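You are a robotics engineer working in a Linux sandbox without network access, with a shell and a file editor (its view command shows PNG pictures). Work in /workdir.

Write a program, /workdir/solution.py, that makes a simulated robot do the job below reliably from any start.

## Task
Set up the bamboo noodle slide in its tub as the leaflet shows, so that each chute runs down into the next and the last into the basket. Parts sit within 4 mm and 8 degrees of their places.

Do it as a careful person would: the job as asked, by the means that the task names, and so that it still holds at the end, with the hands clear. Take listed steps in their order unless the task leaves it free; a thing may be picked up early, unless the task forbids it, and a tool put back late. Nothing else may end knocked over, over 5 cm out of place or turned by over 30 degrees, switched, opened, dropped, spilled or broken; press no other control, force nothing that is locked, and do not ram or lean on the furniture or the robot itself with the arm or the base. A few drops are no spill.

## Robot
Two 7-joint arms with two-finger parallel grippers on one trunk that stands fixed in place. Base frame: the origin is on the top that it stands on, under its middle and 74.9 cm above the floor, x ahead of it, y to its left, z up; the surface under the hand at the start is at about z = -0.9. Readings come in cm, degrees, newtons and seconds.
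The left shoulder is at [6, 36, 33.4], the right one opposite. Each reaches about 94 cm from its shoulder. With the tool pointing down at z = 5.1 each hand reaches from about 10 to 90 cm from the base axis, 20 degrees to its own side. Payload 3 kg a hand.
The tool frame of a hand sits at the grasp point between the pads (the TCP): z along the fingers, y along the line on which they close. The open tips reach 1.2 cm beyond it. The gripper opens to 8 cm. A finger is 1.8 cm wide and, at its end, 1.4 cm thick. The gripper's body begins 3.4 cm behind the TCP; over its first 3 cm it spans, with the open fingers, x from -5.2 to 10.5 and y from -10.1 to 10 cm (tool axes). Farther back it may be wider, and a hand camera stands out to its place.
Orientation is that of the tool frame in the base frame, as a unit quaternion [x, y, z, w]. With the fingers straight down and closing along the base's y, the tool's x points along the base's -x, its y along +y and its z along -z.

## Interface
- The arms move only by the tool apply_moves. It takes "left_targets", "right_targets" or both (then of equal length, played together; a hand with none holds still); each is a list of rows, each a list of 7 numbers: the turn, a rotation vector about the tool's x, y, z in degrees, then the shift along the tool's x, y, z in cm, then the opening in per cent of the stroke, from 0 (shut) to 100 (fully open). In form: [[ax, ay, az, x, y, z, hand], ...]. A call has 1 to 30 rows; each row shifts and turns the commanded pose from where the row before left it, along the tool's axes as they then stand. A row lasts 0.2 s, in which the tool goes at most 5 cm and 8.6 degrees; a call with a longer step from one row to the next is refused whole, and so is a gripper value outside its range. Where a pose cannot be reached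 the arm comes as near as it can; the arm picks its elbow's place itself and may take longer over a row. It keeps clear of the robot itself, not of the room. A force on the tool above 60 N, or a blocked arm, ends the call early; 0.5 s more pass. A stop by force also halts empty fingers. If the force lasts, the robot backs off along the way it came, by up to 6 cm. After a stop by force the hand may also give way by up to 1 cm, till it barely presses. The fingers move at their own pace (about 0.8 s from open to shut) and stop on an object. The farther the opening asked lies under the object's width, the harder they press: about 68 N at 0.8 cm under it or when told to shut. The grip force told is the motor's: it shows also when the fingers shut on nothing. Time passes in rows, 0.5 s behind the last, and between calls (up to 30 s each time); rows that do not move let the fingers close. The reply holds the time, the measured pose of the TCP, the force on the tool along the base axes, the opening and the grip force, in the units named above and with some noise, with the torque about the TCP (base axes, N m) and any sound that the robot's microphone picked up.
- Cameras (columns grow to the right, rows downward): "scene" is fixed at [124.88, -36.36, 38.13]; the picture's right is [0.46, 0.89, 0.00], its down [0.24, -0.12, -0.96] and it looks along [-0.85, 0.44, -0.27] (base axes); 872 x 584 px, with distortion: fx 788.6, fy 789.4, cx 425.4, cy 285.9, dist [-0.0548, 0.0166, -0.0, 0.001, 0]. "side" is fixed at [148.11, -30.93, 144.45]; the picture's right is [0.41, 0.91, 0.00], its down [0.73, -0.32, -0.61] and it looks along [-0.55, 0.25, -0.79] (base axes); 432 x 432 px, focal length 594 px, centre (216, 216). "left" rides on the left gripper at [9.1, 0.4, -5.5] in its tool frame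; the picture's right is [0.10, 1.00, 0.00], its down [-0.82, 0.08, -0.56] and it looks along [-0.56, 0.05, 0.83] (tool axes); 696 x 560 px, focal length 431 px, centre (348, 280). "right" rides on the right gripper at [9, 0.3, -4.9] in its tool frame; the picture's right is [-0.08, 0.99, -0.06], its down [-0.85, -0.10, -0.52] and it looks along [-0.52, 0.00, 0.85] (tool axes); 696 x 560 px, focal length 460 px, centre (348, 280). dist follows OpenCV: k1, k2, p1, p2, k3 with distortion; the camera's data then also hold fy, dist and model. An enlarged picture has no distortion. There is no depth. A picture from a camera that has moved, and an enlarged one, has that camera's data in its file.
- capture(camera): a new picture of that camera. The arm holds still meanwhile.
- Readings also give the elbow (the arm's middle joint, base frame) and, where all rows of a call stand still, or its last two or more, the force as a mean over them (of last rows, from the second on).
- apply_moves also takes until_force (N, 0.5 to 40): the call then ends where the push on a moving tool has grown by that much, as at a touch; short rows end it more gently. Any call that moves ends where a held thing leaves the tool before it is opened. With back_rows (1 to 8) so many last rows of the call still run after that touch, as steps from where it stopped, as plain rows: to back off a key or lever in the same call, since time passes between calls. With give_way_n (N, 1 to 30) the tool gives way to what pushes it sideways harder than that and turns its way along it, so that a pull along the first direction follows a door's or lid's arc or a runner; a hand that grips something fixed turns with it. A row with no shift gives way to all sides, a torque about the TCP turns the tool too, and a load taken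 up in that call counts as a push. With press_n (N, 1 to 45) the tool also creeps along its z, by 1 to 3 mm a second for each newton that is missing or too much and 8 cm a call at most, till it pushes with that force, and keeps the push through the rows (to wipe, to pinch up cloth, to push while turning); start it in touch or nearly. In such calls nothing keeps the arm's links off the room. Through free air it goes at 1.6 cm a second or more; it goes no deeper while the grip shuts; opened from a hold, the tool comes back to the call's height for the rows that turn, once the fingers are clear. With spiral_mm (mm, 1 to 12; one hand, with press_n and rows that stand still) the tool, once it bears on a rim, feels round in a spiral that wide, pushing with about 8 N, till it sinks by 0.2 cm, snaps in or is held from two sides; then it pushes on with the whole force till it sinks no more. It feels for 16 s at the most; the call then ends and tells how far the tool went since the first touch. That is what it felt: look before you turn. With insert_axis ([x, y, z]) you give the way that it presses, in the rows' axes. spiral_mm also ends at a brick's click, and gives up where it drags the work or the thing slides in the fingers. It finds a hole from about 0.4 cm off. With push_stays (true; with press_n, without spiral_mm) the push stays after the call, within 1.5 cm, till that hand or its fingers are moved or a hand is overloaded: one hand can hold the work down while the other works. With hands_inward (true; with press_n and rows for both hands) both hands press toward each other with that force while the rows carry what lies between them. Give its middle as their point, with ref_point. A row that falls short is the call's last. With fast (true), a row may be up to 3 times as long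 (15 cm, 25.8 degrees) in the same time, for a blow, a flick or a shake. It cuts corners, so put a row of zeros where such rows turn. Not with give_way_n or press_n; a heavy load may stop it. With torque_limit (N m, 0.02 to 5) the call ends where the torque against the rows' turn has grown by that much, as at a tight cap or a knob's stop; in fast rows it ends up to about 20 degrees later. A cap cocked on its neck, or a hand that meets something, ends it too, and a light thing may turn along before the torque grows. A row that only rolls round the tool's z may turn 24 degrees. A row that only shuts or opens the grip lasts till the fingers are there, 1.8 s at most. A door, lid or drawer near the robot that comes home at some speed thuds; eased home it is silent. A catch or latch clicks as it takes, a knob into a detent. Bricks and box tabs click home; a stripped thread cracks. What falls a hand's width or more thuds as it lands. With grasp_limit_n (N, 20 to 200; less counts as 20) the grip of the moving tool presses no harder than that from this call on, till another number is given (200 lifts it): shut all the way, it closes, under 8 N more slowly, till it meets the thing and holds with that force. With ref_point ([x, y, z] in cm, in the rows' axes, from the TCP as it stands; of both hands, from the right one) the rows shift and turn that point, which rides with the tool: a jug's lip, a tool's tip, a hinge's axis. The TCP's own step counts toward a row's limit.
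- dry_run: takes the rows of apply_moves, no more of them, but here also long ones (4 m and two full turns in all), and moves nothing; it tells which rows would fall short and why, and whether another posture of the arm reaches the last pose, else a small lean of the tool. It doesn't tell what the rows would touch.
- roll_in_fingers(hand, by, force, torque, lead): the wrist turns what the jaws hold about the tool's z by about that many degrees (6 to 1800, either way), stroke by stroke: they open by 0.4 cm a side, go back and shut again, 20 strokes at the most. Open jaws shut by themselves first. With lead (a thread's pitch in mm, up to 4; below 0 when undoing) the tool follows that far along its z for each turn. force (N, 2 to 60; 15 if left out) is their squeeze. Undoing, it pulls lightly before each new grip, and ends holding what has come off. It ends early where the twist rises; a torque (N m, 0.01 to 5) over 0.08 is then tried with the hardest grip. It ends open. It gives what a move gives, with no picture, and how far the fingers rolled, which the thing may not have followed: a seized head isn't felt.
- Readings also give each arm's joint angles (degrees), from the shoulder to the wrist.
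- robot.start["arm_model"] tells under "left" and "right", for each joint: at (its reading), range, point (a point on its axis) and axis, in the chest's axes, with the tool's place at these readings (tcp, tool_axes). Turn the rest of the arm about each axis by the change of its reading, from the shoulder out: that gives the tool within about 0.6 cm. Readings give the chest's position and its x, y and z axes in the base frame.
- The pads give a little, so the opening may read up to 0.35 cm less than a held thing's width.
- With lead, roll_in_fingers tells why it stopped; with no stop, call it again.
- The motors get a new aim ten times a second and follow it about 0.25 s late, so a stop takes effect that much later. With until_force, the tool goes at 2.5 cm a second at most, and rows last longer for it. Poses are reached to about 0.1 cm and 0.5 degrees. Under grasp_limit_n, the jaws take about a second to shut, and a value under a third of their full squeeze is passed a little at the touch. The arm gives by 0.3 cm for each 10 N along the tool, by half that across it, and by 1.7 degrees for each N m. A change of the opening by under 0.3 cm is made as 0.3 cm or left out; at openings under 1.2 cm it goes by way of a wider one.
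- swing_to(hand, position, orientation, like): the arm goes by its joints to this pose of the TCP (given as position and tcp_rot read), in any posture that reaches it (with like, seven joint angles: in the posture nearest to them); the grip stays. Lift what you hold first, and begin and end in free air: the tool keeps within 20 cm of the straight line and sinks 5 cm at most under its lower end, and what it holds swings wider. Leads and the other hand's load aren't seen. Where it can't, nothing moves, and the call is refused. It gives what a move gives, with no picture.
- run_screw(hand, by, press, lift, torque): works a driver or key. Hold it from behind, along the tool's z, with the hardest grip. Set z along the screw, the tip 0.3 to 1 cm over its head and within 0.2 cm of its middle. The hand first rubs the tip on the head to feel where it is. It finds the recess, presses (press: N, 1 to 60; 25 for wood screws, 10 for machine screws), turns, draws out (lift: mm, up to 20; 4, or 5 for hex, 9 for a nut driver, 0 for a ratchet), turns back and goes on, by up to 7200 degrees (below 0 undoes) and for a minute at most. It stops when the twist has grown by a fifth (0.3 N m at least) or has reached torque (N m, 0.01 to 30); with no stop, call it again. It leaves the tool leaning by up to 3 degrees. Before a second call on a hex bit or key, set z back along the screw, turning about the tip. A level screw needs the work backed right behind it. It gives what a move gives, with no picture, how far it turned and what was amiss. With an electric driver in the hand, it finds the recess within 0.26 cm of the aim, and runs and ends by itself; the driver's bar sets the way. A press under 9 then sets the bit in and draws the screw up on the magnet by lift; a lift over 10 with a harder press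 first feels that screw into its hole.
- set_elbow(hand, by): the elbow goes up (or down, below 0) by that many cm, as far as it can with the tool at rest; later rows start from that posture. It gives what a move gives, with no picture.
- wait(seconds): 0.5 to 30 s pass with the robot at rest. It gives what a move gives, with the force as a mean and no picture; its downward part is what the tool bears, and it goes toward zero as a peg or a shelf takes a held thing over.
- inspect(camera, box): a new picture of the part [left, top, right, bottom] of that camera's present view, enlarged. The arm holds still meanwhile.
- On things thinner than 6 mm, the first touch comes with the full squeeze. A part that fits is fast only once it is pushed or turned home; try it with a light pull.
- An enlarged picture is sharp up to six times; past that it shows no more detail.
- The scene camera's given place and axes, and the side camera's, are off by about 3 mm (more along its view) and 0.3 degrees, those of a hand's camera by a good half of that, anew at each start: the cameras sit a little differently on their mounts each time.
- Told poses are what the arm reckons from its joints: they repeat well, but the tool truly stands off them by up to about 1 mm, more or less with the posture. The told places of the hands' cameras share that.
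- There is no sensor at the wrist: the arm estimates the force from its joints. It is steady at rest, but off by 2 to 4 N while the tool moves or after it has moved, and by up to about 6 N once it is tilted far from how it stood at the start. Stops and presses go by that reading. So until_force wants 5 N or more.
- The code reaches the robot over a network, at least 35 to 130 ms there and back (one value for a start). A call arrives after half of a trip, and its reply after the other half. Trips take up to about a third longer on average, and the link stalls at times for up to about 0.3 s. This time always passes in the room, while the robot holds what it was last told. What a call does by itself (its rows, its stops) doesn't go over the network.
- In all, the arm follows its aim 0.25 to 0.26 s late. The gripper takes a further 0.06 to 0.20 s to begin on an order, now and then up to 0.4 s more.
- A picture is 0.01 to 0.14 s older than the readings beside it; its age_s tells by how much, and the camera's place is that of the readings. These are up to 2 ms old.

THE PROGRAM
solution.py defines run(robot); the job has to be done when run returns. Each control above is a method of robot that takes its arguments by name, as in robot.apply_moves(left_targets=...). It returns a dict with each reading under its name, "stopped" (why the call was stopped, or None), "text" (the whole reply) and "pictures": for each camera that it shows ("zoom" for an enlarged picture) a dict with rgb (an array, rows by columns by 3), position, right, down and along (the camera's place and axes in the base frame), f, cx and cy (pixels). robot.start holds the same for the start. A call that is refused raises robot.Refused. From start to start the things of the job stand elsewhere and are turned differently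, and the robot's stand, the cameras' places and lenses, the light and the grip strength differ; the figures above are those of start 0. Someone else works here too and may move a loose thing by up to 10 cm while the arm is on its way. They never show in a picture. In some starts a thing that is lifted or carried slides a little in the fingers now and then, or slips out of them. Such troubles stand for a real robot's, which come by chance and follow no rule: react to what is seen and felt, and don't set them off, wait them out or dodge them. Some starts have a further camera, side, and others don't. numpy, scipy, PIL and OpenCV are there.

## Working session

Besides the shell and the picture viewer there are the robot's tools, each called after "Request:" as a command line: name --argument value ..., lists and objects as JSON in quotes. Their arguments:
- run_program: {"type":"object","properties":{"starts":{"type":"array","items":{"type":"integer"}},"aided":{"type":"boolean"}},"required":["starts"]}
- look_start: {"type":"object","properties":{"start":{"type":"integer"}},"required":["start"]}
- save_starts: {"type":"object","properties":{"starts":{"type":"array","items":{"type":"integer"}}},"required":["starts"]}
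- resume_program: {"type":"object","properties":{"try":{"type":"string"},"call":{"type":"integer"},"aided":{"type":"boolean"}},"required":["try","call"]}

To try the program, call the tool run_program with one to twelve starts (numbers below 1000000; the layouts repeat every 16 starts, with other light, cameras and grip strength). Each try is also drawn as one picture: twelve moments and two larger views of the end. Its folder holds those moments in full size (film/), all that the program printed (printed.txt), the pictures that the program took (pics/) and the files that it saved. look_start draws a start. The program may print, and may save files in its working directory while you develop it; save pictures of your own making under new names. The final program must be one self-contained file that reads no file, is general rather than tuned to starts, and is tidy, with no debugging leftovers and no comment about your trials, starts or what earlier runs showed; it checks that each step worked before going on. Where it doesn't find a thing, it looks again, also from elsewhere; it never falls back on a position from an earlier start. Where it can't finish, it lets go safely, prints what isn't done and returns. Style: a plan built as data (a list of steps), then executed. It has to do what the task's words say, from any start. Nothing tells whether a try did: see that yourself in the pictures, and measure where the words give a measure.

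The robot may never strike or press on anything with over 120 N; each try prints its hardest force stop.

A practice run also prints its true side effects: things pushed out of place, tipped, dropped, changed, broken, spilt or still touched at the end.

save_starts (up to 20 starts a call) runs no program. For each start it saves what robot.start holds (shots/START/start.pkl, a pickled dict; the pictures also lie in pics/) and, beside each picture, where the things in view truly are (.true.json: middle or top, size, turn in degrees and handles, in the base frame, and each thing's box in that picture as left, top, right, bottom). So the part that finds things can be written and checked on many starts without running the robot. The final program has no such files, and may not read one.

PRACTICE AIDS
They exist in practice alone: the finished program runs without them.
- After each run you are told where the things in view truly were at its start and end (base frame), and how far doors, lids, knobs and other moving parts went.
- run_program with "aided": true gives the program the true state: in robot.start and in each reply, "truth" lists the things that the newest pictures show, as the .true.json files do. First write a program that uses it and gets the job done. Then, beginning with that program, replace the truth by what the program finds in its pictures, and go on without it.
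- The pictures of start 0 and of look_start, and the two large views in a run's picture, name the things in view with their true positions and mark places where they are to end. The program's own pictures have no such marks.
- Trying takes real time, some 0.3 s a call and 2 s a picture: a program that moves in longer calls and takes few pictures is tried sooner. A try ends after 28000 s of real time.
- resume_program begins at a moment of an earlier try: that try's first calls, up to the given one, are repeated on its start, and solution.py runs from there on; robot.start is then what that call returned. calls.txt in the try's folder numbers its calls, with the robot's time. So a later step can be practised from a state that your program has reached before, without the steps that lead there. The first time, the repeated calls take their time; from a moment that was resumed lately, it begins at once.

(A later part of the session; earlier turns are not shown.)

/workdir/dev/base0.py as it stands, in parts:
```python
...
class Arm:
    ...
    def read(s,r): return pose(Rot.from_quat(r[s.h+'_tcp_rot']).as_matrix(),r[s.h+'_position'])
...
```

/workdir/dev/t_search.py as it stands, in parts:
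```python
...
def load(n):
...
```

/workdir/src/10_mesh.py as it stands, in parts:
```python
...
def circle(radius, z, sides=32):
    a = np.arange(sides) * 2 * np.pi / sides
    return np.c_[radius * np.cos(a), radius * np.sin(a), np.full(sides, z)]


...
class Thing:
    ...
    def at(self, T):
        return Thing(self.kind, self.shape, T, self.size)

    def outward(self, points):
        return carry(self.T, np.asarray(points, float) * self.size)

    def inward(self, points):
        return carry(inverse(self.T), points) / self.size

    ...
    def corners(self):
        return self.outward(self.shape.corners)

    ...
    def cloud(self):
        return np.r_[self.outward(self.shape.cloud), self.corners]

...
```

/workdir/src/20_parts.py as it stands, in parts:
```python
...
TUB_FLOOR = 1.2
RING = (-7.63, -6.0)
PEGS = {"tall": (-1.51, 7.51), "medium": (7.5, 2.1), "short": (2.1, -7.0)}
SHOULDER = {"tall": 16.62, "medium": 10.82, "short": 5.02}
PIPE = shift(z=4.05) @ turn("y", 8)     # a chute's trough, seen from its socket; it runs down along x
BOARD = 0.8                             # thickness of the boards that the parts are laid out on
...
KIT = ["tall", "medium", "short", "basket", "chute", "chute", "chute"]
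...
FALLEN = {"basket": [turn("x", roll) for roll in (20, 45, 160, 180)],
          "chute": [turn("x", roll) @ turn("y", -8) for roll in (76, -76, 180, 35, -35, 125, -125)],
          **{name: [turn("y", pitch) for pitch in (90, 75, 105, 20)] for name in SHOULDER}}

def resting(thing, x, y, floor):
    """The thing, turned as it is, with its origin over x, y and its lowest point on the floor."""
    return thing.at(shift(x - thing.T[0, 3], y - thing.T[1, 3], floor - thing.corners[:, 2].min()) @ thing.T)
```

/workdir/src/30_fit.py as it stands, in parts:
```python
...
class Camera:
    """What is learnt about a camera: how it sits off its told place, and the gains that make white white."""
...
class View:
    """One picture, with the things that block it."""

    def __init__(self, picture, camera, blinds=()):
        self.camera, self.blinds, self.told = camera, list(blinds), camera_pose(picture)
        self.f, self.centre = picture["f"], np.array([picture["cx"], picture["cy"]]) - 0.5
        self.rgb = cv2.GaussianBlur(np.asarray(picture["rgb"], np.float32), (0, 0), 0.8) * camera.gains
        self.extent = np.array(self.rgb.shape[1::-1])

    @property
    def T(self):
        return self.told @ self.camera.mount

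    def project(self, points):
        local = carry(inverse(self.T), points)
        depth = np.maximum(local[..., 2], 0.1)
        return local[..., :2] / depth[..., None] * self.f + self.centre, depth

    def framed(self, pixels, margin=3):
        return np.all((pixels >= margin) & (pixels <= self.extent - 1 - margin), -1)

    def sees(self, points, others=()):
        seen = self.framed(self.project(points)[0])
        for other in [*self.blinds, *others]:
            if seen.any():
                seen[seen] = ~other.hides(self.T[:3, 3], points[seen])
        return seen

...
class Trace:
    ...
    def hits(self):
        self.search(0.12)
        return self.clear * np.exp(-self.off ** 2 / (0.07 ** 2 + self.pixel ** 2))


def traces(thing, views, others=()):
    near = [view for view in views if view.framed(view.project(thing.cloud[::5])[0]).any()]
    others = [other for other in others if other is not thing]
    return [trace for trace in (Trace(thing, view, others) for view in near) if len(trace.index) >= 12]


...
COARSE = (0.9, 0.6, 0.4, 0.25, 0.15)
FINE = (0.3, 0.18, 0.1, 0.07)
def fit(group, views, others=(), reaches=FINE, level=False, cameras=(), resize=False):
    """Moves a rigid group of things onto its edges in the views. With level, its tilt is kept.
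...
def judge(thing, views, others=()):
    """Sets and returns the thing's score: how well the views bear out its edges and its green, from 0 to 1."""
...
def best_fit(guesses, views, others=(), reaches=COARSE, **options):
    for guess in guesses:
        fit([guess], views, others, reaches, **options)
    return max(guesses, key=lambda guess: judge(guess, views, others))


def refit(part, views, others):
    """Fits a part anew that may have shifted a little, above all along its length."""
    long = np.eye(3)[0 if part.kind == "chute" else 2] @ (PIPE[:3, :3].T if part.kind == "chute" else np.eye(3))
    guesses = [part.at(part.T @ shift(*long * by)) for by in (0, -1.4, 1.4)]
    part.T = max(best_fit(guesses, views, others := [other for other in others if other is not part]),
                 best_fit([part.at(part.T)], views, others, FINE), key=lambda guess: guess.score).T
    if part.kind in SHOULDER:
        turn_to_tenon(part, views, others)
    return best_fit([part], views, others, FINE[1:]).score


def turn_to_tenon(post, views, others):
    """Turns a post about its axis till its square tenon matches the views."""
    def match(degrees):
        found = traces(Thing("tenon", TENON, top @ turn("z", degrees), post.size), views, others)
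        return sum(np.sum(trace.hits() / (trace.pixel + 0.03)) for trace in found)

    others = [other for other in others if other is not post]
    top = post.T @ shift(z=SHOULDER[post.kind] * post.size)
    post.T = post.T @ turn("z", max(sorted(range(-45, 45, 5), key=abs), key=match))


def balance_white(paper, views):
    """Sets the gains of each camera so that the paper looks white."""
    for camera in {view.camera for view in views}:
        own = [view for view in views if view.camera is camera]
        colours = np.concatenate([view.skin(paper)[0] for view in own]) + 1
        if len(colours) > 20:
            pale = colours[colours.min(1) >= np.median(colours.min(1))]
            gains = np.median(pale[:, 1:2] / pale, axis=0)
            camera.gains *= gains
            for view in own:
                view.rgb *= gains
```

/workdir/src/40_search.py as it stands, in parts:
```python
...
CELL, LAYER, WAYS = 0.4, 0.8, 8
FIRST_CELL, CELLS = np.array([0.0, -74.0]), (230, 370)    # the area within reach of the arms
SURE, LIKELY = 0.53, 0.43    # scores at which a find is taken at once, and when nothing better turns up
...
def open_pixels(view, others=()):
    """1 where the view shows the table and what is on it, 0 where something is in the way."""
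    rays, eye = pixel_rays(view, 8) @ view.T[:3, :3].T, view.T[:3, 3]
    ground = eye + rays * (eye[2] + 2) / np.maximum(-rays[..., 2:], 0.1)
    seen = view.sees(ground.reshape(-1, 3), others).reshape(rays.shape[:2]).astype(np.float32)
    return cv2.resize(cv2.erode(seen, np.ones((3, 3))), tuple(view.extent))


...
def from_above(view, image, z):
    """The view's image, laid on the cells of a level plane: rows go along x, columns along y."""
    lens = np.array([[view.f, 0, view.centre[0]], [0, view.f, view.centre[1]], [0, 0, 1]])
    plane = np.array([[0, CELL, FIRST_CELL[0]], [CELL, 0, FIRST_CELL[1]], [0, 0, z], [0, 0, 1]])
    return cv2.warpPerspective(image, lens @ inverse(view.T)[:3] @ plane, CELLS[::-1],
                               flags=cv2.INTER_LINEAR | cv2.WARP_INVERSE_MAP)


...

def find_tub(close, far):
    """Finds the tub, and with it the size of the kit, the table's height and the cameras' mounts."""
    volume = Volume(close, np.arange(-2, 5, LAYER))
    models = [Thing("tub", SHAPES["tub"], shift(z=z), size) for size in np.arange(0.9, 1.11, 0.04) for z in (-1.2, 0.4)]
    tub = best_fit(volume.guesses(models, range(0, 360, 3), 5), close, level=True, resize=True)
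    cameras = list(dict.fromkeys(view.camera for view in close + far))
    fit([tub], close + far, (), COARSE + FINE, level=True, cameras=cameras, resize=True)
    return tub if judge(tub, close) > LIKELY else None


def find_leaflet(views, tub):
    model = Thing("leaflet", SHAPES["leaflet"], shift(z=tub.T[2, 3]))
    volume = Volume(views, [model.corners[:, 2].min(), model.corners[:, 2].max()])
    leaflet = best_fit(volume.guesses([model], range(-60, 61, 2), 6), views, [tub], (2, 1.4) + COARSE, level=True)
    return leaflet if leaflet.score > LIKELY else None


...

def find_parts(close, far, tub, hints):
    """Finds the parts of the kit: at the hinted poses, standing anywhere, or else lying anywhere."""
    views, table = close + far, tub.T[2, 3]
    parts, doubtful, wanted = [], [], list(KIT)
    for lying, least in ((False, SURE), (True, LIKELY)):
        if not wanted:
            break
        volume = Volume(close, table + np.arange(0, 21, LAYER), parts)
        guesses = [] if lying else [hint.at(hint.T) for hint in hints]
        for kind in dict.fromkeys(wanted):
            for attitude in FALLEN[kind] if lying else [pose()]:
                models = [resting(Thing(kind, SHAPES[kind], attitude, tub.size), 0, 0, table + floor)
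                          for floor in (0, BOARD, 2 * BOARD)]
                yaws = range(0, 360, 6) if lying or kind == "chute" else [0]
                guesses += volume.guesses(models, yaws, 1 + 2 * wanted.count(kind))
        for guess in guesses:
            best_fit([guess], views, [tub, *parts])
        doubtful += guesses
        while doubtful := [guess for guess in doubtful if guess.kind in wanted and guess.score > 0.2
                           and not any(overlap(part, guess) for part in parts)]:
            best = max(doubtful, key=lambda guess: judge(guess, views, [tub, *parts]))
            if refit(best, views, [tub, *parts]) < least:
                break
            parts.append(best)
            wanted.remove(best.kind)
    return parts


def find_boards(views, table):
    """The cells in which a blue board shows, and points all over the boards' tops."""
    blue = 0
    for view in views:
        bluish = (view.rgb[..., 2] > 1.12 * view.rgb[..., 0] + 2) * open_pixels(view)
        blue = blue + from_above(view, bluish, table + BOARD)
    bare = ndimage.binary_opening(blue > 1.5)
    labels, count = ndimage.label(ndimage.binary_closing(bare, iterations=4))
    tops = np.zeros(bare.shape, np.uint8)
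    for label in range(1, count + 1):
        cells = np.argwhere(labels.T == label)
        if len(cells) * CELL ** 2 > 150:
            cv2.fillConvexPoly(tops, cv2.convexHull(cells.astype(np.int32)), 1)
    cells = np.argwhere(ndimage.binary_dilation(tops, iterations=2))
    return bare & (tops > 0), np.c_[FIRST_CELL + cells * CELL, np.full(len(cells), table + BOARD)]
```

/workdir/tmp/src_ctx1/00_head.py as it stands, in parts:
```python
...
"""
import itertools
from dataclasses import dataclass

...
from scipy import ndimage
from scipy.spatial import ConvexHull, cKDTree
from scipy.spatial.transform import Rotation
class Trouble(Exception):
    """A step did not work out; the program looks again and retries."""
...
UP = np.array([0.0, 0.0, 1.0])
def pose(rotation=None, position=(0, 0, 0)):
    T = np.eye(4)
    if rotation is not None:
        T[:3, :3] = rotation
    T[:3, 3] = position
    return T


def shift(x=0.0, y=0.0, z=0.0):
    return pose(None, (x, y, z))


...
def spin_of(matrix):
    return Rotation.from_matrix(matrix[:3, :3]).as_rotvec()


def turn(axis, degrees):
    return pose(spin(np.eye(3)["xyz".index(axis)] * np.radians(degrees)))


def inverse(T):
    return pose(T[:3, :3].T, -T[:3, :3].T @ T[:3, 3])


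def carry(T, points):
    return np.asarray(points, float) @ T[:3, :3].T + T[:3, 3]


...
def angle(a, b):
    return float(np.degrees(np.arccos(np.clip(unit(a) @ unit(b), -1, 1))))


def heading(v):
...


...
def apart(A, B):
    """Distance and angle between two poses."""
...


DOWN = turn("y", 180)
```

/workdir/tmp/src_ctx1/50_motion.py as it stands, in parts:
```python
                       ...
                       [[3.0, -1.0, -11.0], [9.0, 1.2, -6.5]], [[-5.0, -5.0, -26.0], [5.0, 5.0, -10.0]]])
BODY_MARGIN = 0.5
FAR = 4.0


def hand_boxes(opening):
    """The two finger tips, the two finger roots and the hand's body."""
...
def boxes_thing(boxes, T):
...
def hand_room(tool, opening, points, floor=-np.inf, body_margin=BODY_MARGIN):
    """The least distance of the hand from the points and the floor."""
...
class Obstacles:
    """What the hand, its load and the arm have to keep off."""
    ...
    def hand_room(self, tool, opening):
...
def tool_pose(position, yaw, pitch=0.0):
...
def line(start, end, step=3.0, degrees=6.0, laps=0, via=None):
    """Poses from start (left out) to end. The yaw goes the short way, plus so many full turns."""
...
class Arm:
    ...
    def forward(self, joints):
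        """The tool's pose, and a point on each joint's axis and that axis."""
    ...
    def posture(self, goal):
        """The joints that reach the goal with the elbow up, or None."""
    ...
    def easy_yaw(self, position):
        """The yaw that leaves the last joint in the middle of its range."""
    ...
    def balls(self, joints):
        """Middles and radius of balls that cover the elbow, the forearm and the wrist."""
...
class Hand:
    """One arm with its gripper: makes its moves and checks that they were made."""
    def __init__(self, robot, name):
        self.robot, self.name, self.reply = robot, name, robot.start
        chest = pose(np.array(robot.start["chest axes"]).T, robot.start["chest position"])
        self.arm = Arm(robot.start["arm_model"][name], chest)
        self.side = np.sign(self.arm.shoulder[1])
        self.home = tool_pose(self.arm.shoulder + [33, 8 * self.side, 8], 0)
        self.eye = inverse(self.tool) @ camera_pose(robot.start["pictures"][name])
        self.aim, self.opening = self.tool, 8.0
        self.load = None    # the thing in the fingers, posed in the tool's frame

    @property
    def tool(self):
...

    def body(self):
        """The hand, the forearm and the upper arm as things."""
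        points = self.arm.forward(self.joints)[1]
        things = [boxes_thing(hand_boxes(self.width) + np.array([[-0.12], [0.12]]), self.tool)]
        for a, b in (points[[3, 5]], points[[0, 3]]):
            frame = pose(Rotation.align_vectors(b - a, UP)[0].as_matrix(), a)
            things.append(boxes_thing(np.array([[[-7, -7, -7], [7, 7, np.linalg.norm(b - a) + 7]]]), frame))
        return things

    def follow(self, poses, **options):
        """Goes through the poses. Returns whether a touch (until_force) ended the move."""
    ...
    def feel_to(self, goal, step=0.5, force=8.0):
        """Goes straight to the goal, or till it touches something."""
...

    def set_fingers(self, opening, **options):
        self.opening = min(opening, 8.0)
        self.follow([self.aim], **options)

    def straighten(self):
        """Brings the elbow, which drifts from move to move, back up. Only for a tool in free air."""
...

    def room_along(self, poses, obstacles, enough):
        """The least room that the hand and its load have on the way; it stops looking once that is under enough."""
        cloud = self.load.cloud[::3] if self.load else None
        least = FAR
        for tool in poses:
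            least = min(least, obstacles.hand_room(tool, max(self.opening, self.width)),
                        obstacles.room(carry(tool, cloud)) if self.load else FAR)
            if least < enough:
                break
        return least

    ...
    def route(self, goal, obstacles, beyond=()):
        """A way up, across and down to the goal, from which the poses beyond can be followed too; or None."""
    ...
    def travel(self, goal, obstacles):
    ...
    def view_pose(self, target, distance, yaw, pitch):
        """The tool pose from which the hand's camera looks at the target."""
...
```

```bash
cd /workdir && python3 - <<'EOF'
s=open('src/00_head.py').read()
s=s.replace("import itertools\n","import heapq\nimport itertools\n").replace("ConvexHull, ","")
open('src/00_head.py','w').write(s)

s=open('src/30_fit.py').read()
a=s.index('def refit('); b=s.index('def turn_to_tenon(')
s=s[:a]+s[b:]
s=s.replace('''def balance_white(''','''def refit(part, views, others, guesses=()):
    """Fits a part anew that may have shifted a little, above all along its length. Returns its score."""
    others = [other for other in others if other is not part]
    length = PIPE[:3, 0] if part.kind == "chute" else UP
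    guesses = [part.at(T) for T in (*guesses, *(part.T @ shift(*length * by) for by in (0, -1.4, 1.4)))]
    part.T = best_fit([part.at(part.T), best_fit(guesses, views, others)], views, others, FINE).T
    if part.kind in SHOULDER:
        turn_to_tenon(part, views, others)
        fit([part], views, others, FINE[2:])
    return judge(part, views, others)


def balance_white(''')
open('src/30_fit.py','w').write(s)

s=open('src/40_search.py').read()
a=s.index('def find_boards(')
s=s[:a]+'''def find_boards(views, table):
    """Points all over the tops of the blue boards, and those of them that are well off their edges and pegs."""
    blue = 0
    for view in views:
        bluish = (view.rgb[..., 2] > 1.12 * view.rgb[..., 0] + 2) * open_pixels(view)
        blue = blue + from_above(view, bluish, table + BOARD)
    bare = ndimage.binary_opening(blue > 1.5)
    labels, count = ndimage.label(ndimage.binary_closing(bare, iterations=4))
    tops = np.zeros(CELLS, np.uint8)
    for label in range(1, count + 1):
        cells = np.argwhere(labels.T == label)
        if len(cells) * CELL ** 2 > 150:
            cv2.fillConvexPoly(tops, cv2.convexHull(cells.astype(np.int32)), 1)
    flat = (ndimage.distance_transform_edt(tops) * CELL > 5) & (ndimage.distance_transform_edt(bare) * CELL > 3)
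    return [np.c_[FIRST_CELL + np.argwhere(mask) * CELL, np.full(mask.sum(), table + BOARD)]
            for mask in (ndimage.binary_dilation(tops, iterations=2), flat)]


'''
open('src/40_search.py','w').write(s)

s=open('src/50_motion.py').read()
s=s.replace('''BODY_MARGIN = 0.5
FAR = 4.0
''','''# The arm's plate, foot and column, seen from its shoulder.
STAND_BOXES = np.array([[[-16, -11, -35], [10.5, 11, -33]], [[-16, -9.5, -33], [7.5, 9.5, -19]], [[-7, -7, -19], [7, 7, -6]]])
BODY_MARGIN = 0.5
FAR = 4.0
APPROACH = shift(z=-7.0)    # where the hand stops before a grip, and to where it backs off
''')
s=s.replace('''        self.load = None    # the thing in the fingers, posed in the tool's frame
''','''        self.load = None    # the thing in the fingers, posed in the tool's frame
        self.stand = boxes_thing(STAND_BOXES, shift(*self.arm.shoulder))
''')
s=s.replace('''    def set_fingers(self, opening, **options):''','''    def settle(self, goal, point):
        """Goes to the goal, and edges on till this point of the tool's frame is where it should be."""
        self.follow(line(self.aim, goal, 0.7, 2.0) + [goal])
        for _ in range(3):
            miss = carry(goal, point) - carry(self.tool, point)
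            print("      settle", miss.round(2))  # DEBUG
            if np.linalg.norm(miss) < 0.06:
                break
            self.aim = shift(*-0.6 * miss) @ self.aim
            self.follow([goal, goal])

    def set_fingers(self, opening, **options):''')
s=s.replace('''    def room_along(self''','''    def strain(self, tool, opening, obstacles):
        """How awkward it is to come in to this pose and to back off from it; infinite if it can't be done."""
        lean = angle(tool[:3, 2], -UP)
        if lean > 62 or (room := obstacles.hand_room(tool, opening)) < 0.15:
            return np.inf
        postures = [self.arm.posture(T) for T in (tool, tool @ APPROACH)]
        slack = min(map(self.arm.slack, postures))
        if slack < 6 or min(obstacles.room(*self.arm.balls(joints)) for joints in postures) < 0.5:
            return np.inf
        room = min(room, *(obstacles.hand_room(T, opening) for T in line(tool, tool @ APPROACH, 2.4)))
        reach = np.linalg.norm(tool[:3, 3] - self.arm.shoulder)
        return np.inf if room < 0.15 else 1 / min(room, 2.5) + 20 / min(slack, 45) + (lean / 45) ** 2 + (reach / 85) ** 3

    def room_along(self''')
open('src/50_motion.py','w').write(s)
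EOF
cat > src/55_grips.py <<'EOF'
# ---------------------------------------------------------------- ways to hold the parts

@dataclass
class Grip:
    T: np.ndarray       # the tool's pose in the part's frame
    width: float
    opening: float
    cost: float
    firm: bool = True   # good for seating the part, not only for moving it


def post_grips(post, first_yaw):
    width, top = 3.6 * post.size, SHOULDER[post.kind] * post.size
    for yaw, pitch, spare in itertools.product(range(0, 360, 15), (0, 20, -20, 35, -35, 45, -45, 55, -55), (2.4, 1.0)):
        T = tool_pose((0, 0, top - 1.55), first_yaw + yaw, pitch) @ shift(z=-0.35)
        yield Grip(T, width, width + spare, abs(pitch) / 20 + 1.5 / spare)


def basket_grips(basket, first_yaw):
    size = basket.size
    for yaw, flip in itertools.product(first_yaw + np.arange(0, 360, 20), (0, 180)):
        rim = turn("z", yaw) @ shift(0, 4.15 * size, 3.3 * size) @ turn("x", -20)
        yield Grip(rim @ turn("z", flip) @ DOWN, 0.4, 2.2, 0.0)
    for yaw, pitch in itertools.product(first_yaw + np.arange(0, 360, 20), (-58, 58)):
        yield Grip(turn("x", 180) @ tool_pose((0, 0, 0.3), yaw, pitch), 5.06 * size, 8.0, 3.0, False)


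def chute_grips(chute, _):
    size = chute.size
    pipe = pose(PIPE[:3, :3], PIPE[:3, 3] * size)
    for flip, along, pitch in itertools.product((0, 180), (2, 1, 0, -1, -2, 3.5, -3.5, 5, -5), (0, 15, -15, 30, -30)):
        cost = abs(along - 2) / 5 + max(abs(along) - 2, 0) / 2 + abs(pitch) / 20
        over = turn("z", flip) @ DOWN @ shift(x=along)
        for roll, spare in itertools.product((0, 180), (2.0, 0.9)):    # across the trough
            yield Grip(pipe @ turn("x", roll) @ over @ shift(z=0.1) @ turn("y", pitch),
                       4.4 * size, 4.4 * size + spare, cost + 1.5 / spare)
        for side in (1, -1):                                            # by one side wall
            yield Grip(pipe @ over @ shift(0, 1.97 * size * side, -0.1) @ turn("x", 9 * side) @ turn("y", pitch),
                       0.5, 1.4, cost + 4)
    for flip in (90, -90):
        for roll in (0, 20, -20, 28, -28, 36, -36):                     # by the end wall
            yield Grip(pipe @ shift(-8.1 * size, 0, 0.05) @ turn("x", roll) @ turn("z", flip) @ DOWN, 0.4, 2.0, 5, False)
        for roll in range(100, 261, 10):                                # by the socket
            yield Grip(shift(z=0.85 * size) @ turn("x", roll) @ turn("z", flip) @ DOWN @ shift(z=-0.5),
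                       2.8 * size, 2.8 * size + 1.6, 3, False)


def grips(part):
    """All grips for a part. Those of a round part are laid out by the room's axes, whatever its own turn."""
    first_yaw = heading(part.T[2 if 20 < part.tilt < 160 else 0])
    return list({"basket": basket_grips, "chute": chute_grips}.get(part.kind, post_grips)(part, first_yaw))


EOF
cat > src/60_scene.py <<'EOF'
# ---------------------------------------------------------------- what the robot knows of the table

# Where the left hand's camera looks (x, y), and the tool's yaw and pitch for it; the right hand mirrors this.
OVERVIEW = [(50, -5, -45, 12), (48, 3, 45, 28), (48, 12, 125, 10), (52, 34, 120, 14), (44, 40, 45, 30), (46, 36, -45, 14)]
OUTSKIRTS = [(26, 52, -45, 5), (32, 56, 45, 15), (64, 52, 45, 25), (68, 30, -45, 15), (68, 5, 45, 25), (32, 22, 125, 5)]


class Scene:
    def __init__(self, robot):
        self.robot = robot
        self.hands = [Hand(robot, name) for name in ("left", "right")]
        self.cameras = {name: Camera(name) for name in robot.start["pictures"]}
        self.tub = self.leaflet = None
        self.parts = []     # all but the one in a hand
        self.seated = {}    # the part that sits in the place of each step that is done
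        self.boards = self.flat_spots = np.zeros((0, 3))

    @property
    def things(self):
        return [thing for thing in (self.tub, self.leaflet, *self.parts) if thing]

    @property
    def slide(self):
        return [self.tub, *self.seated.values()]

    def obstacles(self, hand, without=None):
        other, = (each for each in self.hands if each is not hand)
        things = [*self.things, hand.stand, other.stand, *other.body()]
        return Obstacles([self.boards] + [thing.cloud for thing in things if thing is not without],
                         self.tub.T[2, 3] if self.tub else 0.0)

    def park(self, hand):
        if apart(hand.aim, hand.home)[0] > 1:
            hand.travel(hand.home, self.obstacles(hand))
            hand.straighten()

    def view(self, name, reply):
        blinds = [thing for hand in self.hands for thing in hand.body(hand.name == name)]
        view = View(reply["pictures"].get("zoom") or reply["pictures"][name], self.cameras[name], blinds)
        return view

    def hand_view(self, hand):
        return self.view(hand.name, self.robot.capture(camera=hand.name))

    def far_views(self, middle, radius):
        """The scene camera's enlarged picture of a ball, if it shows some of it."""
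        whole = View(self.robot.start["pictures"]["scene"], self.cameras["scene"])
        pixel, depth = whole.project(middle)
        box = np.clip(pixel + np.outer([-1, 1], [1, 0.8]) * radius * whole.f / depth, 0, whole.extent).astype(int)
        if np.min(box[1] - box[0]) < 40:
            return []
        return [self.view("scene", self.robot.inspect(camera="scene", box=box.ravel().tolist()))]

    def look_around(self, places):
        views = []
        for hand in self.hands:
            obstacles, hand.opening = self.obstacles(hand), 2.0
            for x, y, yaw, pitch in places:
                target = np.array([x, y * hand.side + 4, 2.0])
                tool = hand.view_pose(target, 52, hand.arm.easy_yaw(target) + yaw * hand.side, pitch)
                if poses := hand.route(tool, obstacles):
                    hand.follow(poses)
                    views.append(self.hand_view(hand))
            self.park(hand)
        return views

    def survey(self, plan):
        """Finds everything afresh with both hands' cameras, looking farther out if something is missing."""
        for hand in self.hands:
            self.park(hand)
        close = []
        for places in (OVERVIEW, OUTSKIRTS):
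            close += self.look_around(places)
            far = self.far_views(np.array([45, 4, 8]), 62)
            tub = find_tub(close, far, self.parts)
            leaflet = tub and find_leaflet(close + far, tub)
            if not leaflet:
                continue
            self.tub, self.leaflet = tub, leaflet
            balance_white(leaflet, close + far)
            self.parts = find_parts(close, far, [tub, leaflet], self.parts)
            self.boards, self.flat_spots = find_boards(close, tub.T[2, 3])
            self.take_stock(plan)
            debug("survey", self, close + far, self.things)  # DEBUG
            if len(self.parts) == len(KIT):
                return
        if not leaflet:
            raise Trouble("the tub and the leaflet are not to be seen")

    def take_stock(self, plan):
        """Works out which steps are done. A part that was seated before gets the whole tolerance."""
        before, self.seated = self.seated, {}
        for step in plan:
            for part in self.parts:
                if part.kind == step.kind and misfit(part, step.seats(self, part)) < (1.0 if step in before else 0.8):
                    self.seated[step] = part

    def check_unmoved(self, views, blinds=()):
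        for thing in self.things:
            others = [*self.things, *blinds]
            clear = [trace.view for trace in traces(thing, views, others) if trace.share > 0.6]
            if clear and judge(thing, clear, others) < 0.25:
                debug("moved", self, views, self.things)  # DEBUG
                raise Trouble(f"the {thing.name} is no longer where it was")
        print("      unmoved", [(t.kind, round(float(t.score), 2)) for t in self.things])  # DEBUG

    def look_closely(self, hand, part, guesses=()):
        """Measures a part from the hand and from afar. Over the tub, the slide is measured in the same pictures."""
        views = [self.hand_view(hand)] + self.far_views((part.middle + part.T[:3, 3] * [1, 1, 0.5]) / 2, 19)
        if np.all(np.abs(self.tub.inward(part.T[:3, 3])[:2]) < 12):
            fit(self.slide, views, [part, *self.things], (0.4,) + FINE, level=True, cameras=[self.cameras["scene"]])
            if judge(self.tub, views, [part, *self.things]) < LIKELY:
                debug("tubmoved", self, views, [part, *self.things])  # DEBUG
                raise Trouble("the tub is no longer where it was")
        score = refit(part, views, self.things, guesses)
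        debug("close", self, views, [part] + [t for t in self.slide if t is not part])  # DEBUG
        if score < LIKELY:
            raise Trouble(f"the {part.name} is not where it should be")
        return views


def misfit(part, seats):
    """How far the part is from the nearest of the seats, as a share of the 4 mm and 8 degrees allowed."""
    return min((np.max(np.divide(apart(part.T, seat), (0.4, 8.0))) for seat in seats), default=np.inf)


EOF
cat > src/70_task.py <<'EOF'
# ---------------------------------------------------------------- moving a part

HOVER = shift(z=2.2)
GRIP_FORCE = 45


def transfers(scene, starts, goals, seating):
    """Yields the ways to take one of the parts from its start (part, pose) to one of the goals, the easiest first."""
    queue, order = [], itertools.count()
    for (part, start), hand in itertools.product(starts, scene.hands):
        obstacles = scene.obstacles(hand, part)
        for number, grip in enumerate(grips(part.at(start))):
            if grip.firm or not seating:
                heapq.heappush(queue, (grip.cost + 3, next(order), [[start], goals], part, hand, number, grip, obstacles))
    while queue:
        cost, _, ends, *way = heapq.heappop(queue)
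        part, hand, _, grip, obstacles = way
        if not ends:
            yield cost, *way
        elif hand_room(grip.T, grip.opening, part.at(pose()).cloud, body_margin=0.1) > 0.1:
            cost += min((hand.strain(T @ grip.T, grip.opening, obstacles) for T in ends[0]), default=np.inf) - 1.5
            if cost < np.inf:
                heapq.heappush(queue, (cost, next(order), ends[1:], *way))


def reach_for(scene, parts, goals, seating):
    """Brings a hand in front of the part that is easiest to take to a goal. Returns hand, part and grip, or None."""
    ways = transfers(scene, [(part, part.T) for part in parts], goals, seating)
    for cost, part, hand, number, grip, obstacles in itertools.islice(ways, 25):
        tool, hand.opening = part.T @ grip.T, grip.opening
        if poses := hand.route(tool @ APPROACH, scene.obstacles(hand), line(tool @ APPROACH, tool)):
            print("   reach", hand.name, part.kind, part.middle.round(1), "cost %.1f" % cost, "grip", number, grip.T[:3, 3].round(1), "lean %.0f" % angle(tool[:3, 2], -UP), "open %.1f" % grip.opening)  # DEBUG
            hand.follow(poses)
            views = scene.look_closely(hand, part)
            scene.check_unmoved(views[:1] + scene.far_views(scene.tub.middle, 55))
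            grip = grips(part)[number]
            if apart(part.T @ grip.T, tool)[0] > 0.5 and hand.strain(part.T @ grip.T, grip.opening, obstacles) == np.inf:
                raise Trouble(f"the {part.name} has shifted")
            return hand, part, grip
        print("   no route", hand.name, number, round(cost, 1))  # DEBUG
    return None


def pick_up(scene, hand, part, grip):
    tool = part.T @ grip.T
    hand.settle(tool @ APPROACH, (0, 0, 0))
    if hand.feel_to(tool, force=10):
        raise Trouble(f"the hand met something on its way to the {part.name}")
    views = [scene.hand_view(hand)] + scene.far_views(part.middle, 15)
    score = judge(part, views, scene.things)  # DEBUG
    if best_fit([part.at(part.T)], views, [thing for thing in scene.things if thing is not part], FINE).score < 0.3:
        debug("gone", scene, views, [part])  # DEBUG
        raise Trouble(f"the {part.name} is not between the fingers")
    hand.set_fingers(0, grasp_limit_n=GRIP_FORCE)
    print("   gripped", hand.width, round(grip.width, 2), "score %.2f" % score, "miss", (hand.tool - tool)[:3, 3].round(2))  # DEBUG
    if hand.width < 0.1 or abs(hand.width - grip.width) > 0.5:
        hand.set_fingers(grip.opening)
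        raise Trouble(f"the fingers missed the {part.name}")
    hand.load, hand.grip = part.at(inverse(hand.tool) @ part.T), grip
    scene.parts.remove(part)
    hand.follow(line(hand.aim, shift(z=3) @ hand.aim, 0.6))


def carry_to(scene, hand, goals):
    """Carries the load to just above the easiest of the goals, and returns that goal."""
    obstacles, held = scene.obstacles(hand), inverse(hand.load.T)
    strains = [hand.strain(goal @ held, hand.grip.opening, obstacles) + apart(goal @ held, hand.aim)[1] / 200
               for goal in goals]
    for k in np.argsort(strains)[:10]:
        tool = goals[k] @ held
        if strains[k] < np.inf and (poses := hand.route(HOVER @ tool, obstacles, [tool] + line(tool, tool @ APPROACH))):
            print("   carry strain %.1f" % strains[k], "rows", len(poses), "top %.0f" % max(T[2, 3] for T in poses))  # DEBUG
            hand.follow(poses + poses[-1:])
            return goals[k]
    raise Trouble(f"there is no free way for the {hand.load.name}")


def measure_load(scene, hand):
    """Sees how the load sits in the fingers, in which it may have slid or swung. Returns it as it is in the room."""
    if not hand.holding:
        raise Trouble(f"the {hand.load.name} has slipped out")
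    part = hand.load.at(hand.tool @ hand.load.T)
    slips = [shift(z=1), turn("y", 9), turn("y", -9)]
    scene.look_closely(hand, part, [hand.tool @ slip @ hand.load.T for slip in slips])
    D = inverse(hand.tool) @ part.T @ inverse(hand.load.T)  # DEBUG
    print("      in hand moved", D[:3, 3].round(2), np.degrees(spin_of(D)).round(1))  # DEBUG
    hand.load.T = inverse(hand.tool) @ part.T
    return part


def set_down(scene, hand, goals):
    """Lowers the load into one of the goals, lets go once it is seen to sit there, and looks at it again."""
    goal = carry_to(scene, hand, goals)
    for attempt in range(8):
        part = measure_load(scene, hand)
        distance, degrees = apart(part.T, goal)
        print("   at", (part.T - goal)[:3, 3].round(2), "deg %.1f" % degrees)  # DEBUG
        if distance < 0.35 and degrees < 4:
            break
        if part.T[2, 3] < goal[2, 3] + 1.7:
            hand.follow(line(hand.aim, shift(z=(HOVER @ goal - part.T)[2, 3]) @ hand.aim, 0.6))
        tool = goal @ inverse(hand.load.T)
        if np.greater(apart(HOVER @ tool, hand.aim), (1.0, 7.0)).any():
            goal = carry_to(scene, hand, goals)
            continue
        hand.settle(HOVER @ tool, hand.load.T[:3, 3])
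        touched = hand.feel_to(shift(z=-0.15) @ tool, 0.25, 6)
        print("   touched", touched, (hand.tool @ hand.load.T - goal)[:3, 3].round(2), hand.reply[hand.name + "_ft_force"])  # DEBUG
    else:
        raise Trouble(f"the {part.name} doesn't go down into its place")
    let_go(scene, hand)
    scene.look_closely(hand, scene.parts[-1])
    print("   left at", (scene.parts[-1].T - goal)[:3, 3].round(2), "deg %.1f" % apart(scene.parts[-1].T, goal)[1])  # DEBUG


def let_go(scene, hand):
    scene.parts.append(hand.load.at(hand.tool @ hand.load.T))
    hand.load = None
    hand.set_fingers(hand.grip.opening)
    hand.follow(line(hand.aim, hand.aim @ APPROACH, 1.0))


def free_poses(scene, part, attitudes):
    """Poses in which the part can rest on a board, well away from the other things."""
    taken = cKDTree(np.concatenate([thing.cloud[:, :2] for thing in scene.things if thing is not part]))
    room, spots = taken.query(scene.flat_spots[:, :2])[0], []
    for spot in scene.flat_spots[np.argsort(-room)]:
        if len(spots) < 3 and all(np.linalg.norm(spot - other) > 7 for other in spots):
            spots.append(spot)
    laid = [resting(part.at(turn("z", yaw) @ attitude), *spot)
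            for spot, attitude, yaw in itertools.product(spots, attitudes, range(0, 360, 30))]
    return [thing.T for thing in laid if taken.query(thing.cloud[::5, :2])[0].min() > 2.5]


def stopovers(scene, part):
    """Yields lists of poses to set a part down in for a new grip: upright, else lying so that it can be stood up."""
    yield free_poses(scene, part, [pose()])
    rated = []
    for attitude in ON_ITS_SIDE[part.kind]:
        for T in free_poses(scene, part, [attitude]):
            upright = resting(part.at(T @ inverse(attitude)), *T[:2, 3], part.at(T).corners[:, 2].min())
            rated += [(way[0], T) for way in itertools.islice(transfers(scene, [(part, T)], [upright.T], False), 1)]
    yield [T for _, T in sorted(rated, key=lambda entry: entry[0])[:10]]


def work_on(scene, step):
    """Seats the step's part, or, if no grip allows that, moves it so that one does."""
    parts = [part for part in scene.parts if part.kind == step.kind and part not in scene.slide]
    parts = [part for part in parts if np.all(np.abs(scene.tub.inward(part.middle)[:2]) < 12)] or parts
    if not parts:
        raise Trouble("its part is not to be seen")
    options = itertools.chain([(parts, step.seats(scene, parts[0]), True)],
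                              (([part], poses, False) for part in parts for poses in stopovers(scene, part)))
    for some, goals, seating in options:
        if found := reach_for(scene, some, goals, seating):
            pick_up(scene, *found)
            set_down(scene, found[0], goals)
            scene.park(found[0])
            return
    raise Trouble(f"no hand can get at the {parts[0].name}")


def withdraw(scene, hand):
    """Gets a hand clear after a mishap. What it still holds is first set down on a board."""
    if hand.load and hand.holding:
        hand.feel_to(shift(z=3) @ hand.aim)
        try:
            carry_to(scene, hand, free_poses(scene, hand.load, [pose(), *ON_ITS_SIDE[hand.load.kind]]))
        except Trouble as trouble:
            print(f"{trouble}; it is set down where it is")
        hand.feel_to(shift(z=scene.tub.T[2, 3] + 1 - hand.aim[2, 3]) @ hand.aim, force=6)
        let_go(scene, hand)
    elif hand.aim[2, 3] < hand.home[2, 3] - 5:
        hand.feel_to(hand.aim @ APPROACH, force=15)
    hand.load = None
    hand.follow(line(hand.aim, shift(z=max(32 - hand.aim[2, 3], 0)) @ hand.aim))
    scene.park(hand)


# ---------------------------------------------------------------- the plan

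@dataclass(frozen=True)
class Step:
    words: str
    kind: str           # the part
    place: tuple        # x and y in the tub
    turns: int          # in how many ways round the part may sit
    yaw: float = 0.0    # which way it points in the tub
    post: str = ""      # the post that it sits on

    def seats(self, scene, part):
        """The poses in which the part is in its place."""
        tub = scene.tub
        places = [tub.outward((*self.place, TUB_FLOOR))]
        if self.post:
            places = [post.outward(UP * SHOULDER[self.post]) for post in scene.slide if post.kind == self.post]
        yaw = heading((part if self.kind == "basket" else tub).T[:3, 0]) + self.yaw
        return [shift(*place) @ turn("z", yaw + 360 * k / self.turns) for place in places for k in range(self.turns)]


PLAN = [Step("basket into the ring", "basket", RING, 18),
        Step("tall post onto its peg", "tall", PEGS["tall"], 4),
        Step("medium post onto its peg", "medium", PEGS["medium"], 4),
        Step("short post onto its peg", "short", PEGS["short"], 4),
        Step("chute onto the short post, running into the basket", "chute", PEGS["short"], 1, 180, "short"),
        Step("chute onto the medium post, running into the low chute", "chute", PEGS["medium"], 1, -90, "medium"),
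        Step("chute onto the tall post, running into the middle chute", "chute", PEGS["tall"], 1, 0, "tall")]
SPARE_ROUNDS = 16


def run(robot):
    scene, known = Scene(robot), False
    for _ in range(len(PLAN) + SPARE_ROUNDS):
        try:
            if not known:
                for hand in scene.hands if scene.tub else ():
                    withdraw(scene, hand)
                scene.survey(PLAN)
            step = next((step for step in PLAN if step not in scene.seated), None)
            if step is None:
                scene.check_unmoved(scene.far_views(scene.tub.middle + 8 * UP, 24))
                print("The slide is set up.")
                return
            print(f"Next: {step.words}.")
            work_on(scene, step)
            scene.take_stock(PLAN)
            known = True
        except (Trouble, robot.Refused) as trouble:
            print(f"Looking again: {trouble}.")
            known = False
    for hand in scene.hands:
        try:
            withdraw(scene, hand)
        except (Trouble, robot.Refused) as trouble:
            print(f"The {hand.name} hand can't get clear: {trouble}.")
    print("Not done:", "; ".join(step.words for step in PLAN if step not in scene.seated) or "the last check")
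EOF
python3 - <<'EOF'
s=open('/workdir/src/40_search.py').read()
s=s.replace('def find_tub(close, far):','def find_tub(close, far, parts):')
s=s.replace('5), close, level=True','5), close, parts, level=True').replace('fit([tub], close + far, (), COARSE','fit([tub], close + far, parts, COARSE').replace('judge(tub, close) >','judge(tub, close, parts) >')
s=s.replace('def find_parts(close, far, tub, hints):','def find_parts(close, far, known, hints):').replace('''    views, table = close + far, tub.T[2, 3]
''','''    views, table, size = close + far, known[0].T[2, 3], known[0].size
''').replace('attitude, tub.size)','attitude, size)').replace('[tub, *parts]','known + parts').replace('np.arange(0, 21, LAYER), parts)','np.arange(0, 21, LAYER), known[1:] + parts)')
open('/workdir/src/40_search.py','w').write(s)
s=open('/workdir/src/20_parts.py').read()
s=s.replace('''

def resting(''','''ON_ITS_SIDE = {"basket": [], "chute": FALLEN["chute"][:2], **{name: FALLEN[name][:1] for name in SHOULDER}}


def resting(''')
open('/workdir/src/20_parts.py','w').write(s)
s=open('/workdir/src/10_mesh.py').read()
s=s.replace('''    @property
    def middle(self):''','''    @property
    def name(self):
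        return self.kind + " post" * (self.kind in SHOULDER)

    @property
    def middle(self):''')
open('/workdir/src/10_mesh.py','w').write(s)
s=open('/workdir/src/50_motion.py').read()
a=s.index('    def body(self):'); b=s.index('        for a, b in (points[[3, 5]]')
s=s[:a]+'''    @property
    def holding(self):
        return self.opening == 0 and self.width > 0.1

    def body(self, fingers_only=False):
        """The hand, the forearm and the upper arm as things."""
        boxes = hand_boxes(self.width) + np.array([[-0.12], [0.12]])
        if fingers_only:
            return [boxes_thing(boxes[:5], self.tool)]
        things, points = [boxes_thing(boxes, self.tool)], self.arm.forward(self.joints)[1]
'''+s[b:]
s=s.replace('''        self.load = None    # the thing''','''        self.load = self.grip = None    # the thing''').replace("posed in the tool's frame\n","posed in the tool's frame, and how it is held\n")
open('/workdir/src/50_motion.py','w').write(s)
EOF
cat > dev/debug.py <<'EOF'


import time, pickle
np.set_printoptions(suppress=True, linewidth=200, precision=2)
_N = [0]
def _draw(view, things, everything):
    im = view.rgb[..., ::-1].clip(0, 255).astype('u1').copy()
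    for th in things:
        for t in traces(th, [view], everything):
            for p, x in zip(*(lambda h: (view.project(t.points)[0], h))(t.hits())):
                cv2.circle(im, tuple(int(v) for v in p * 16), 18, (0, 0, 255) if x < .4 else (255, 255, 0), -1, cv2.LINE_AA, 4)
    return im
def debug(tag, scene, views, things):
    _N[0] += 1
    show = things if tag != 'close' else things[:2]
    print(f"      [{_N[0]} {tag} t={max(h.reply['t'] for h in scene.hands):.0f} cpu={time.process_time():.0f}]", ("\n         " if tag == 'survey' else " | ").join(
        f"{t.kind} {t.score:.2f} {t.middle.round(2)} yaw {heading(t.T[:3, 0]):.1f} tilt {t.tilt:.1f}" for t in show))
    every = list(dict.fromkeys([*things, *scene.things]))
    if tag == 'survey': views = [views[1], views[4], views[-3], views[-1]]
    ims = [_draw(v, things, every) for v in views]
    ims = [cv2.resize(i, (int(i.shape[1] * 560 / i.shape[0]), 560), interpolation=cv2.INTER_AREA) for i in ims]
    cv2.imwrite(f"d{_N[0]:03d}_{tag}.jpg", np.hstack(ims))
EOF
cat > build.sh <<'EOF'
#!/bin/bash
# build.sh [final] [extra files]
cd /workdir
if [ "$1" = final ]; then cat src/*.py | grep -v '# DEBUG' > solution.py; else cat src/*.py dev/debug.py "$@" > solution.py; fi
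python3 -c "import solution" && wc -l solution.py
EOF
chmod +x build.sh && ./build.sh
```

```text
1442 solution.py
```

Request:
run_program --starts '[3]'

```text
start 3: the program ran to its end; ended at 3612 s after 1568 calls; force stops 0; side effects: none; picture: runs/009_start3/film.png
truly, at the start (base frame, cm): noodle tub middle [47.7, 17.2, 0.6], turned 99.0 degrees; catch basket middle [46.5, -17.1, 1.8], turned -120.0 degrees; short bamboo post middle [57.7, -20.5, 2.9], turned -145.0 degrees; bamboo chute middle [46.6, 51.2, 2.7], turned 120.0 degrees; medium bamboo post middle [39.2, -1.3, 5.8], turned 5.0 degrees; bamboo chute middle [38.5, 45.4, 2.7], turned -67.0 degrees; tall bamboo post middle [47.1, -3.7, 8.6], turned 63.0 degrees; bamboo chute middle [30.5, 39.7, 2.7], turned -75.0 degrees; bamboo post board middle [50.1, -11.4, -0.6], turned 81.0 degrees; chute board middle [38.5, 45.4, -0.2], turned 113.0 degrees; noodle slide leaflet middle [16.3, 5.7, 12.3], turned 104.0 degrees
truly, at the end (base frame, cm): noodle tub middle [47.7, 17.1, 0.6], turned 99.0 degrees; catch basket middle [54.7, 10.5, 2.2], turned 89.0 degrees; short bamboo post middle [54.2, 20.2, 3.3], turned 9.0 degrees; bamboo chute middle [54.2, 20.3, 8.0], turned -81.0 degrees; medium bamboo post middle [44.5, 24.0, 6.2], turned -81.0 degrees; bamboo chute middle [44.4, 24.0, 13.7], turned 9.0 degrees; tall bamboo post middle [40.6, 14.5, 9.0], turned 100.0 degrees; bamboo chute middle [44.4, 44.9, 2.7], turned -60.0 degrees; chute board middle [38.5, 45.4, -0.2], turned 113.0 degrees
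0 [44.53 23.98  6.05] yaw -35.7 tilt 0.4 | chute 0.59 [44.36 44.83  2.73] yaw -60.2 tilt 0.1 | basket 0.57 [54.58 10.53  2.09] yaw -1.7 tilt 0.5 | chute 0.52 [54.18 20.24  8.04] yaw -80.8 tilt 0.3
Looking again: the tub is no longer where it was.
      [55 survey t=3281 cpu=1077] tub 0.65 [47.37 16.62  0.67] yaw 99.0 tilt 0.0
         leaflet 0.63 [18.24  6.16 12.41] yaw 14.0 tilt 0.0
         chute 0.68 [44.42 23.9  13.75] yaw 9.3 tilt 0.1
         tall 0.64 [40.61 14.45  9.  ] yaw 7.8 tilt 0.0
         medium 0.59 [44.52 23.96  6.1 ] yaw -34.6 tilt 0.4
         chute 0.58 [44.35 44.79  2.77] yaw -60.2 tilt 0.3
         basket 0.56 [54.64 10.51  2.15] yaw -1.1 tilt 0.6
         chute 0.54 [54.18 20.24  8.06] yaw -80.9 tilt 1.0
      [56 survey t=3373 cpu=1116] tub 0.63 [47.38 16.62  0.69] yaw 99.0 tilt 0.0
         leaflet 0.63 [18.26  6.18 12.44] yaw 13.9 tilt 0.0
         chute 0.71 [44.41 23.91 13.76] yaw 9.3 tilt 0.1
         tall 0.67 [40.62 14.45  9.04] yaw 8.1 tilt 0.0
         medium 0.61 [44.53 23.97  6.09] yaw -40.4 tilt 0.4
         chute 0.59 [44.36 44.81  2.72] yaw -60.2 tilt 0.1
         basket 0.56 [54.64 10.5   2.15] yaw -0.7 tilt 0.5
         chute 0.54 [54.16 20.24  8.05] yaw -80.9 tilt 0.3
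Next: basket into the ring.
Looking again: no hand can get at the basket.
      [57 survey t=3484 cpu=1149] tub 0.65 [47.36 16.61  0.63] yaw 99.0 tilt 0.0
         leaflet 0.64 [18.23  6.15 12.37] yaw 13.9 tilt 0.0
         chute 0.66 [44.41 23.91 13.71] yaw 9.3 tilt 0.1
         tall 0.66 [40.6  14.44  8.96] yaw 7.6 tilt 0.1
         chute 0.57 [44.34 44.8   2.74] yaw -60.3 tilt 0.2
         medium 0.59 [44.5  23.97  6.03] yaw -33.1 tilt 0.5
         basket 0.57 [54.64 10.5   2.11] yaw -1.1 tilt 0.7
         chute 0.53 [54.17 20.24  8.01] yaw -80.9 tilt 0.7
      [58 survey t=3580 cpu=1195] tub 0.76 [47.67 17.04  0.65] yaw 98.9 tilt 0.0
         leaflet 0.64 [18.25  6.18 12.45] yaw 13.9 tilt 0.0
         chute 0.70 [44.42 23.91 13.74] yaw 9.3 tilt 0.1
         tall 0.68 [40.62 14.44  9.02] yaw 8.4 tilt 0.0
         medium 0.68 [44.51 23.95  6.23] yaw 9.1 tilt 0.1
         chute 0.59 [44.36 44.83  2.69] yaw -60.3 tilt 0.1
         basket 0.58 [54.63 10.49  2.16] yaw -1.5 tilt 0.5
         chute 0.53 [54.16 20.23  8.04] yaw -80.9 tilt 0.3
Next: short post onto its peg.
Looking again: its part is not to be seen.
Not done: short post onto its peg; chute onto the short post, running into the basket; chute onto the tall post, running into the middle chute
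```

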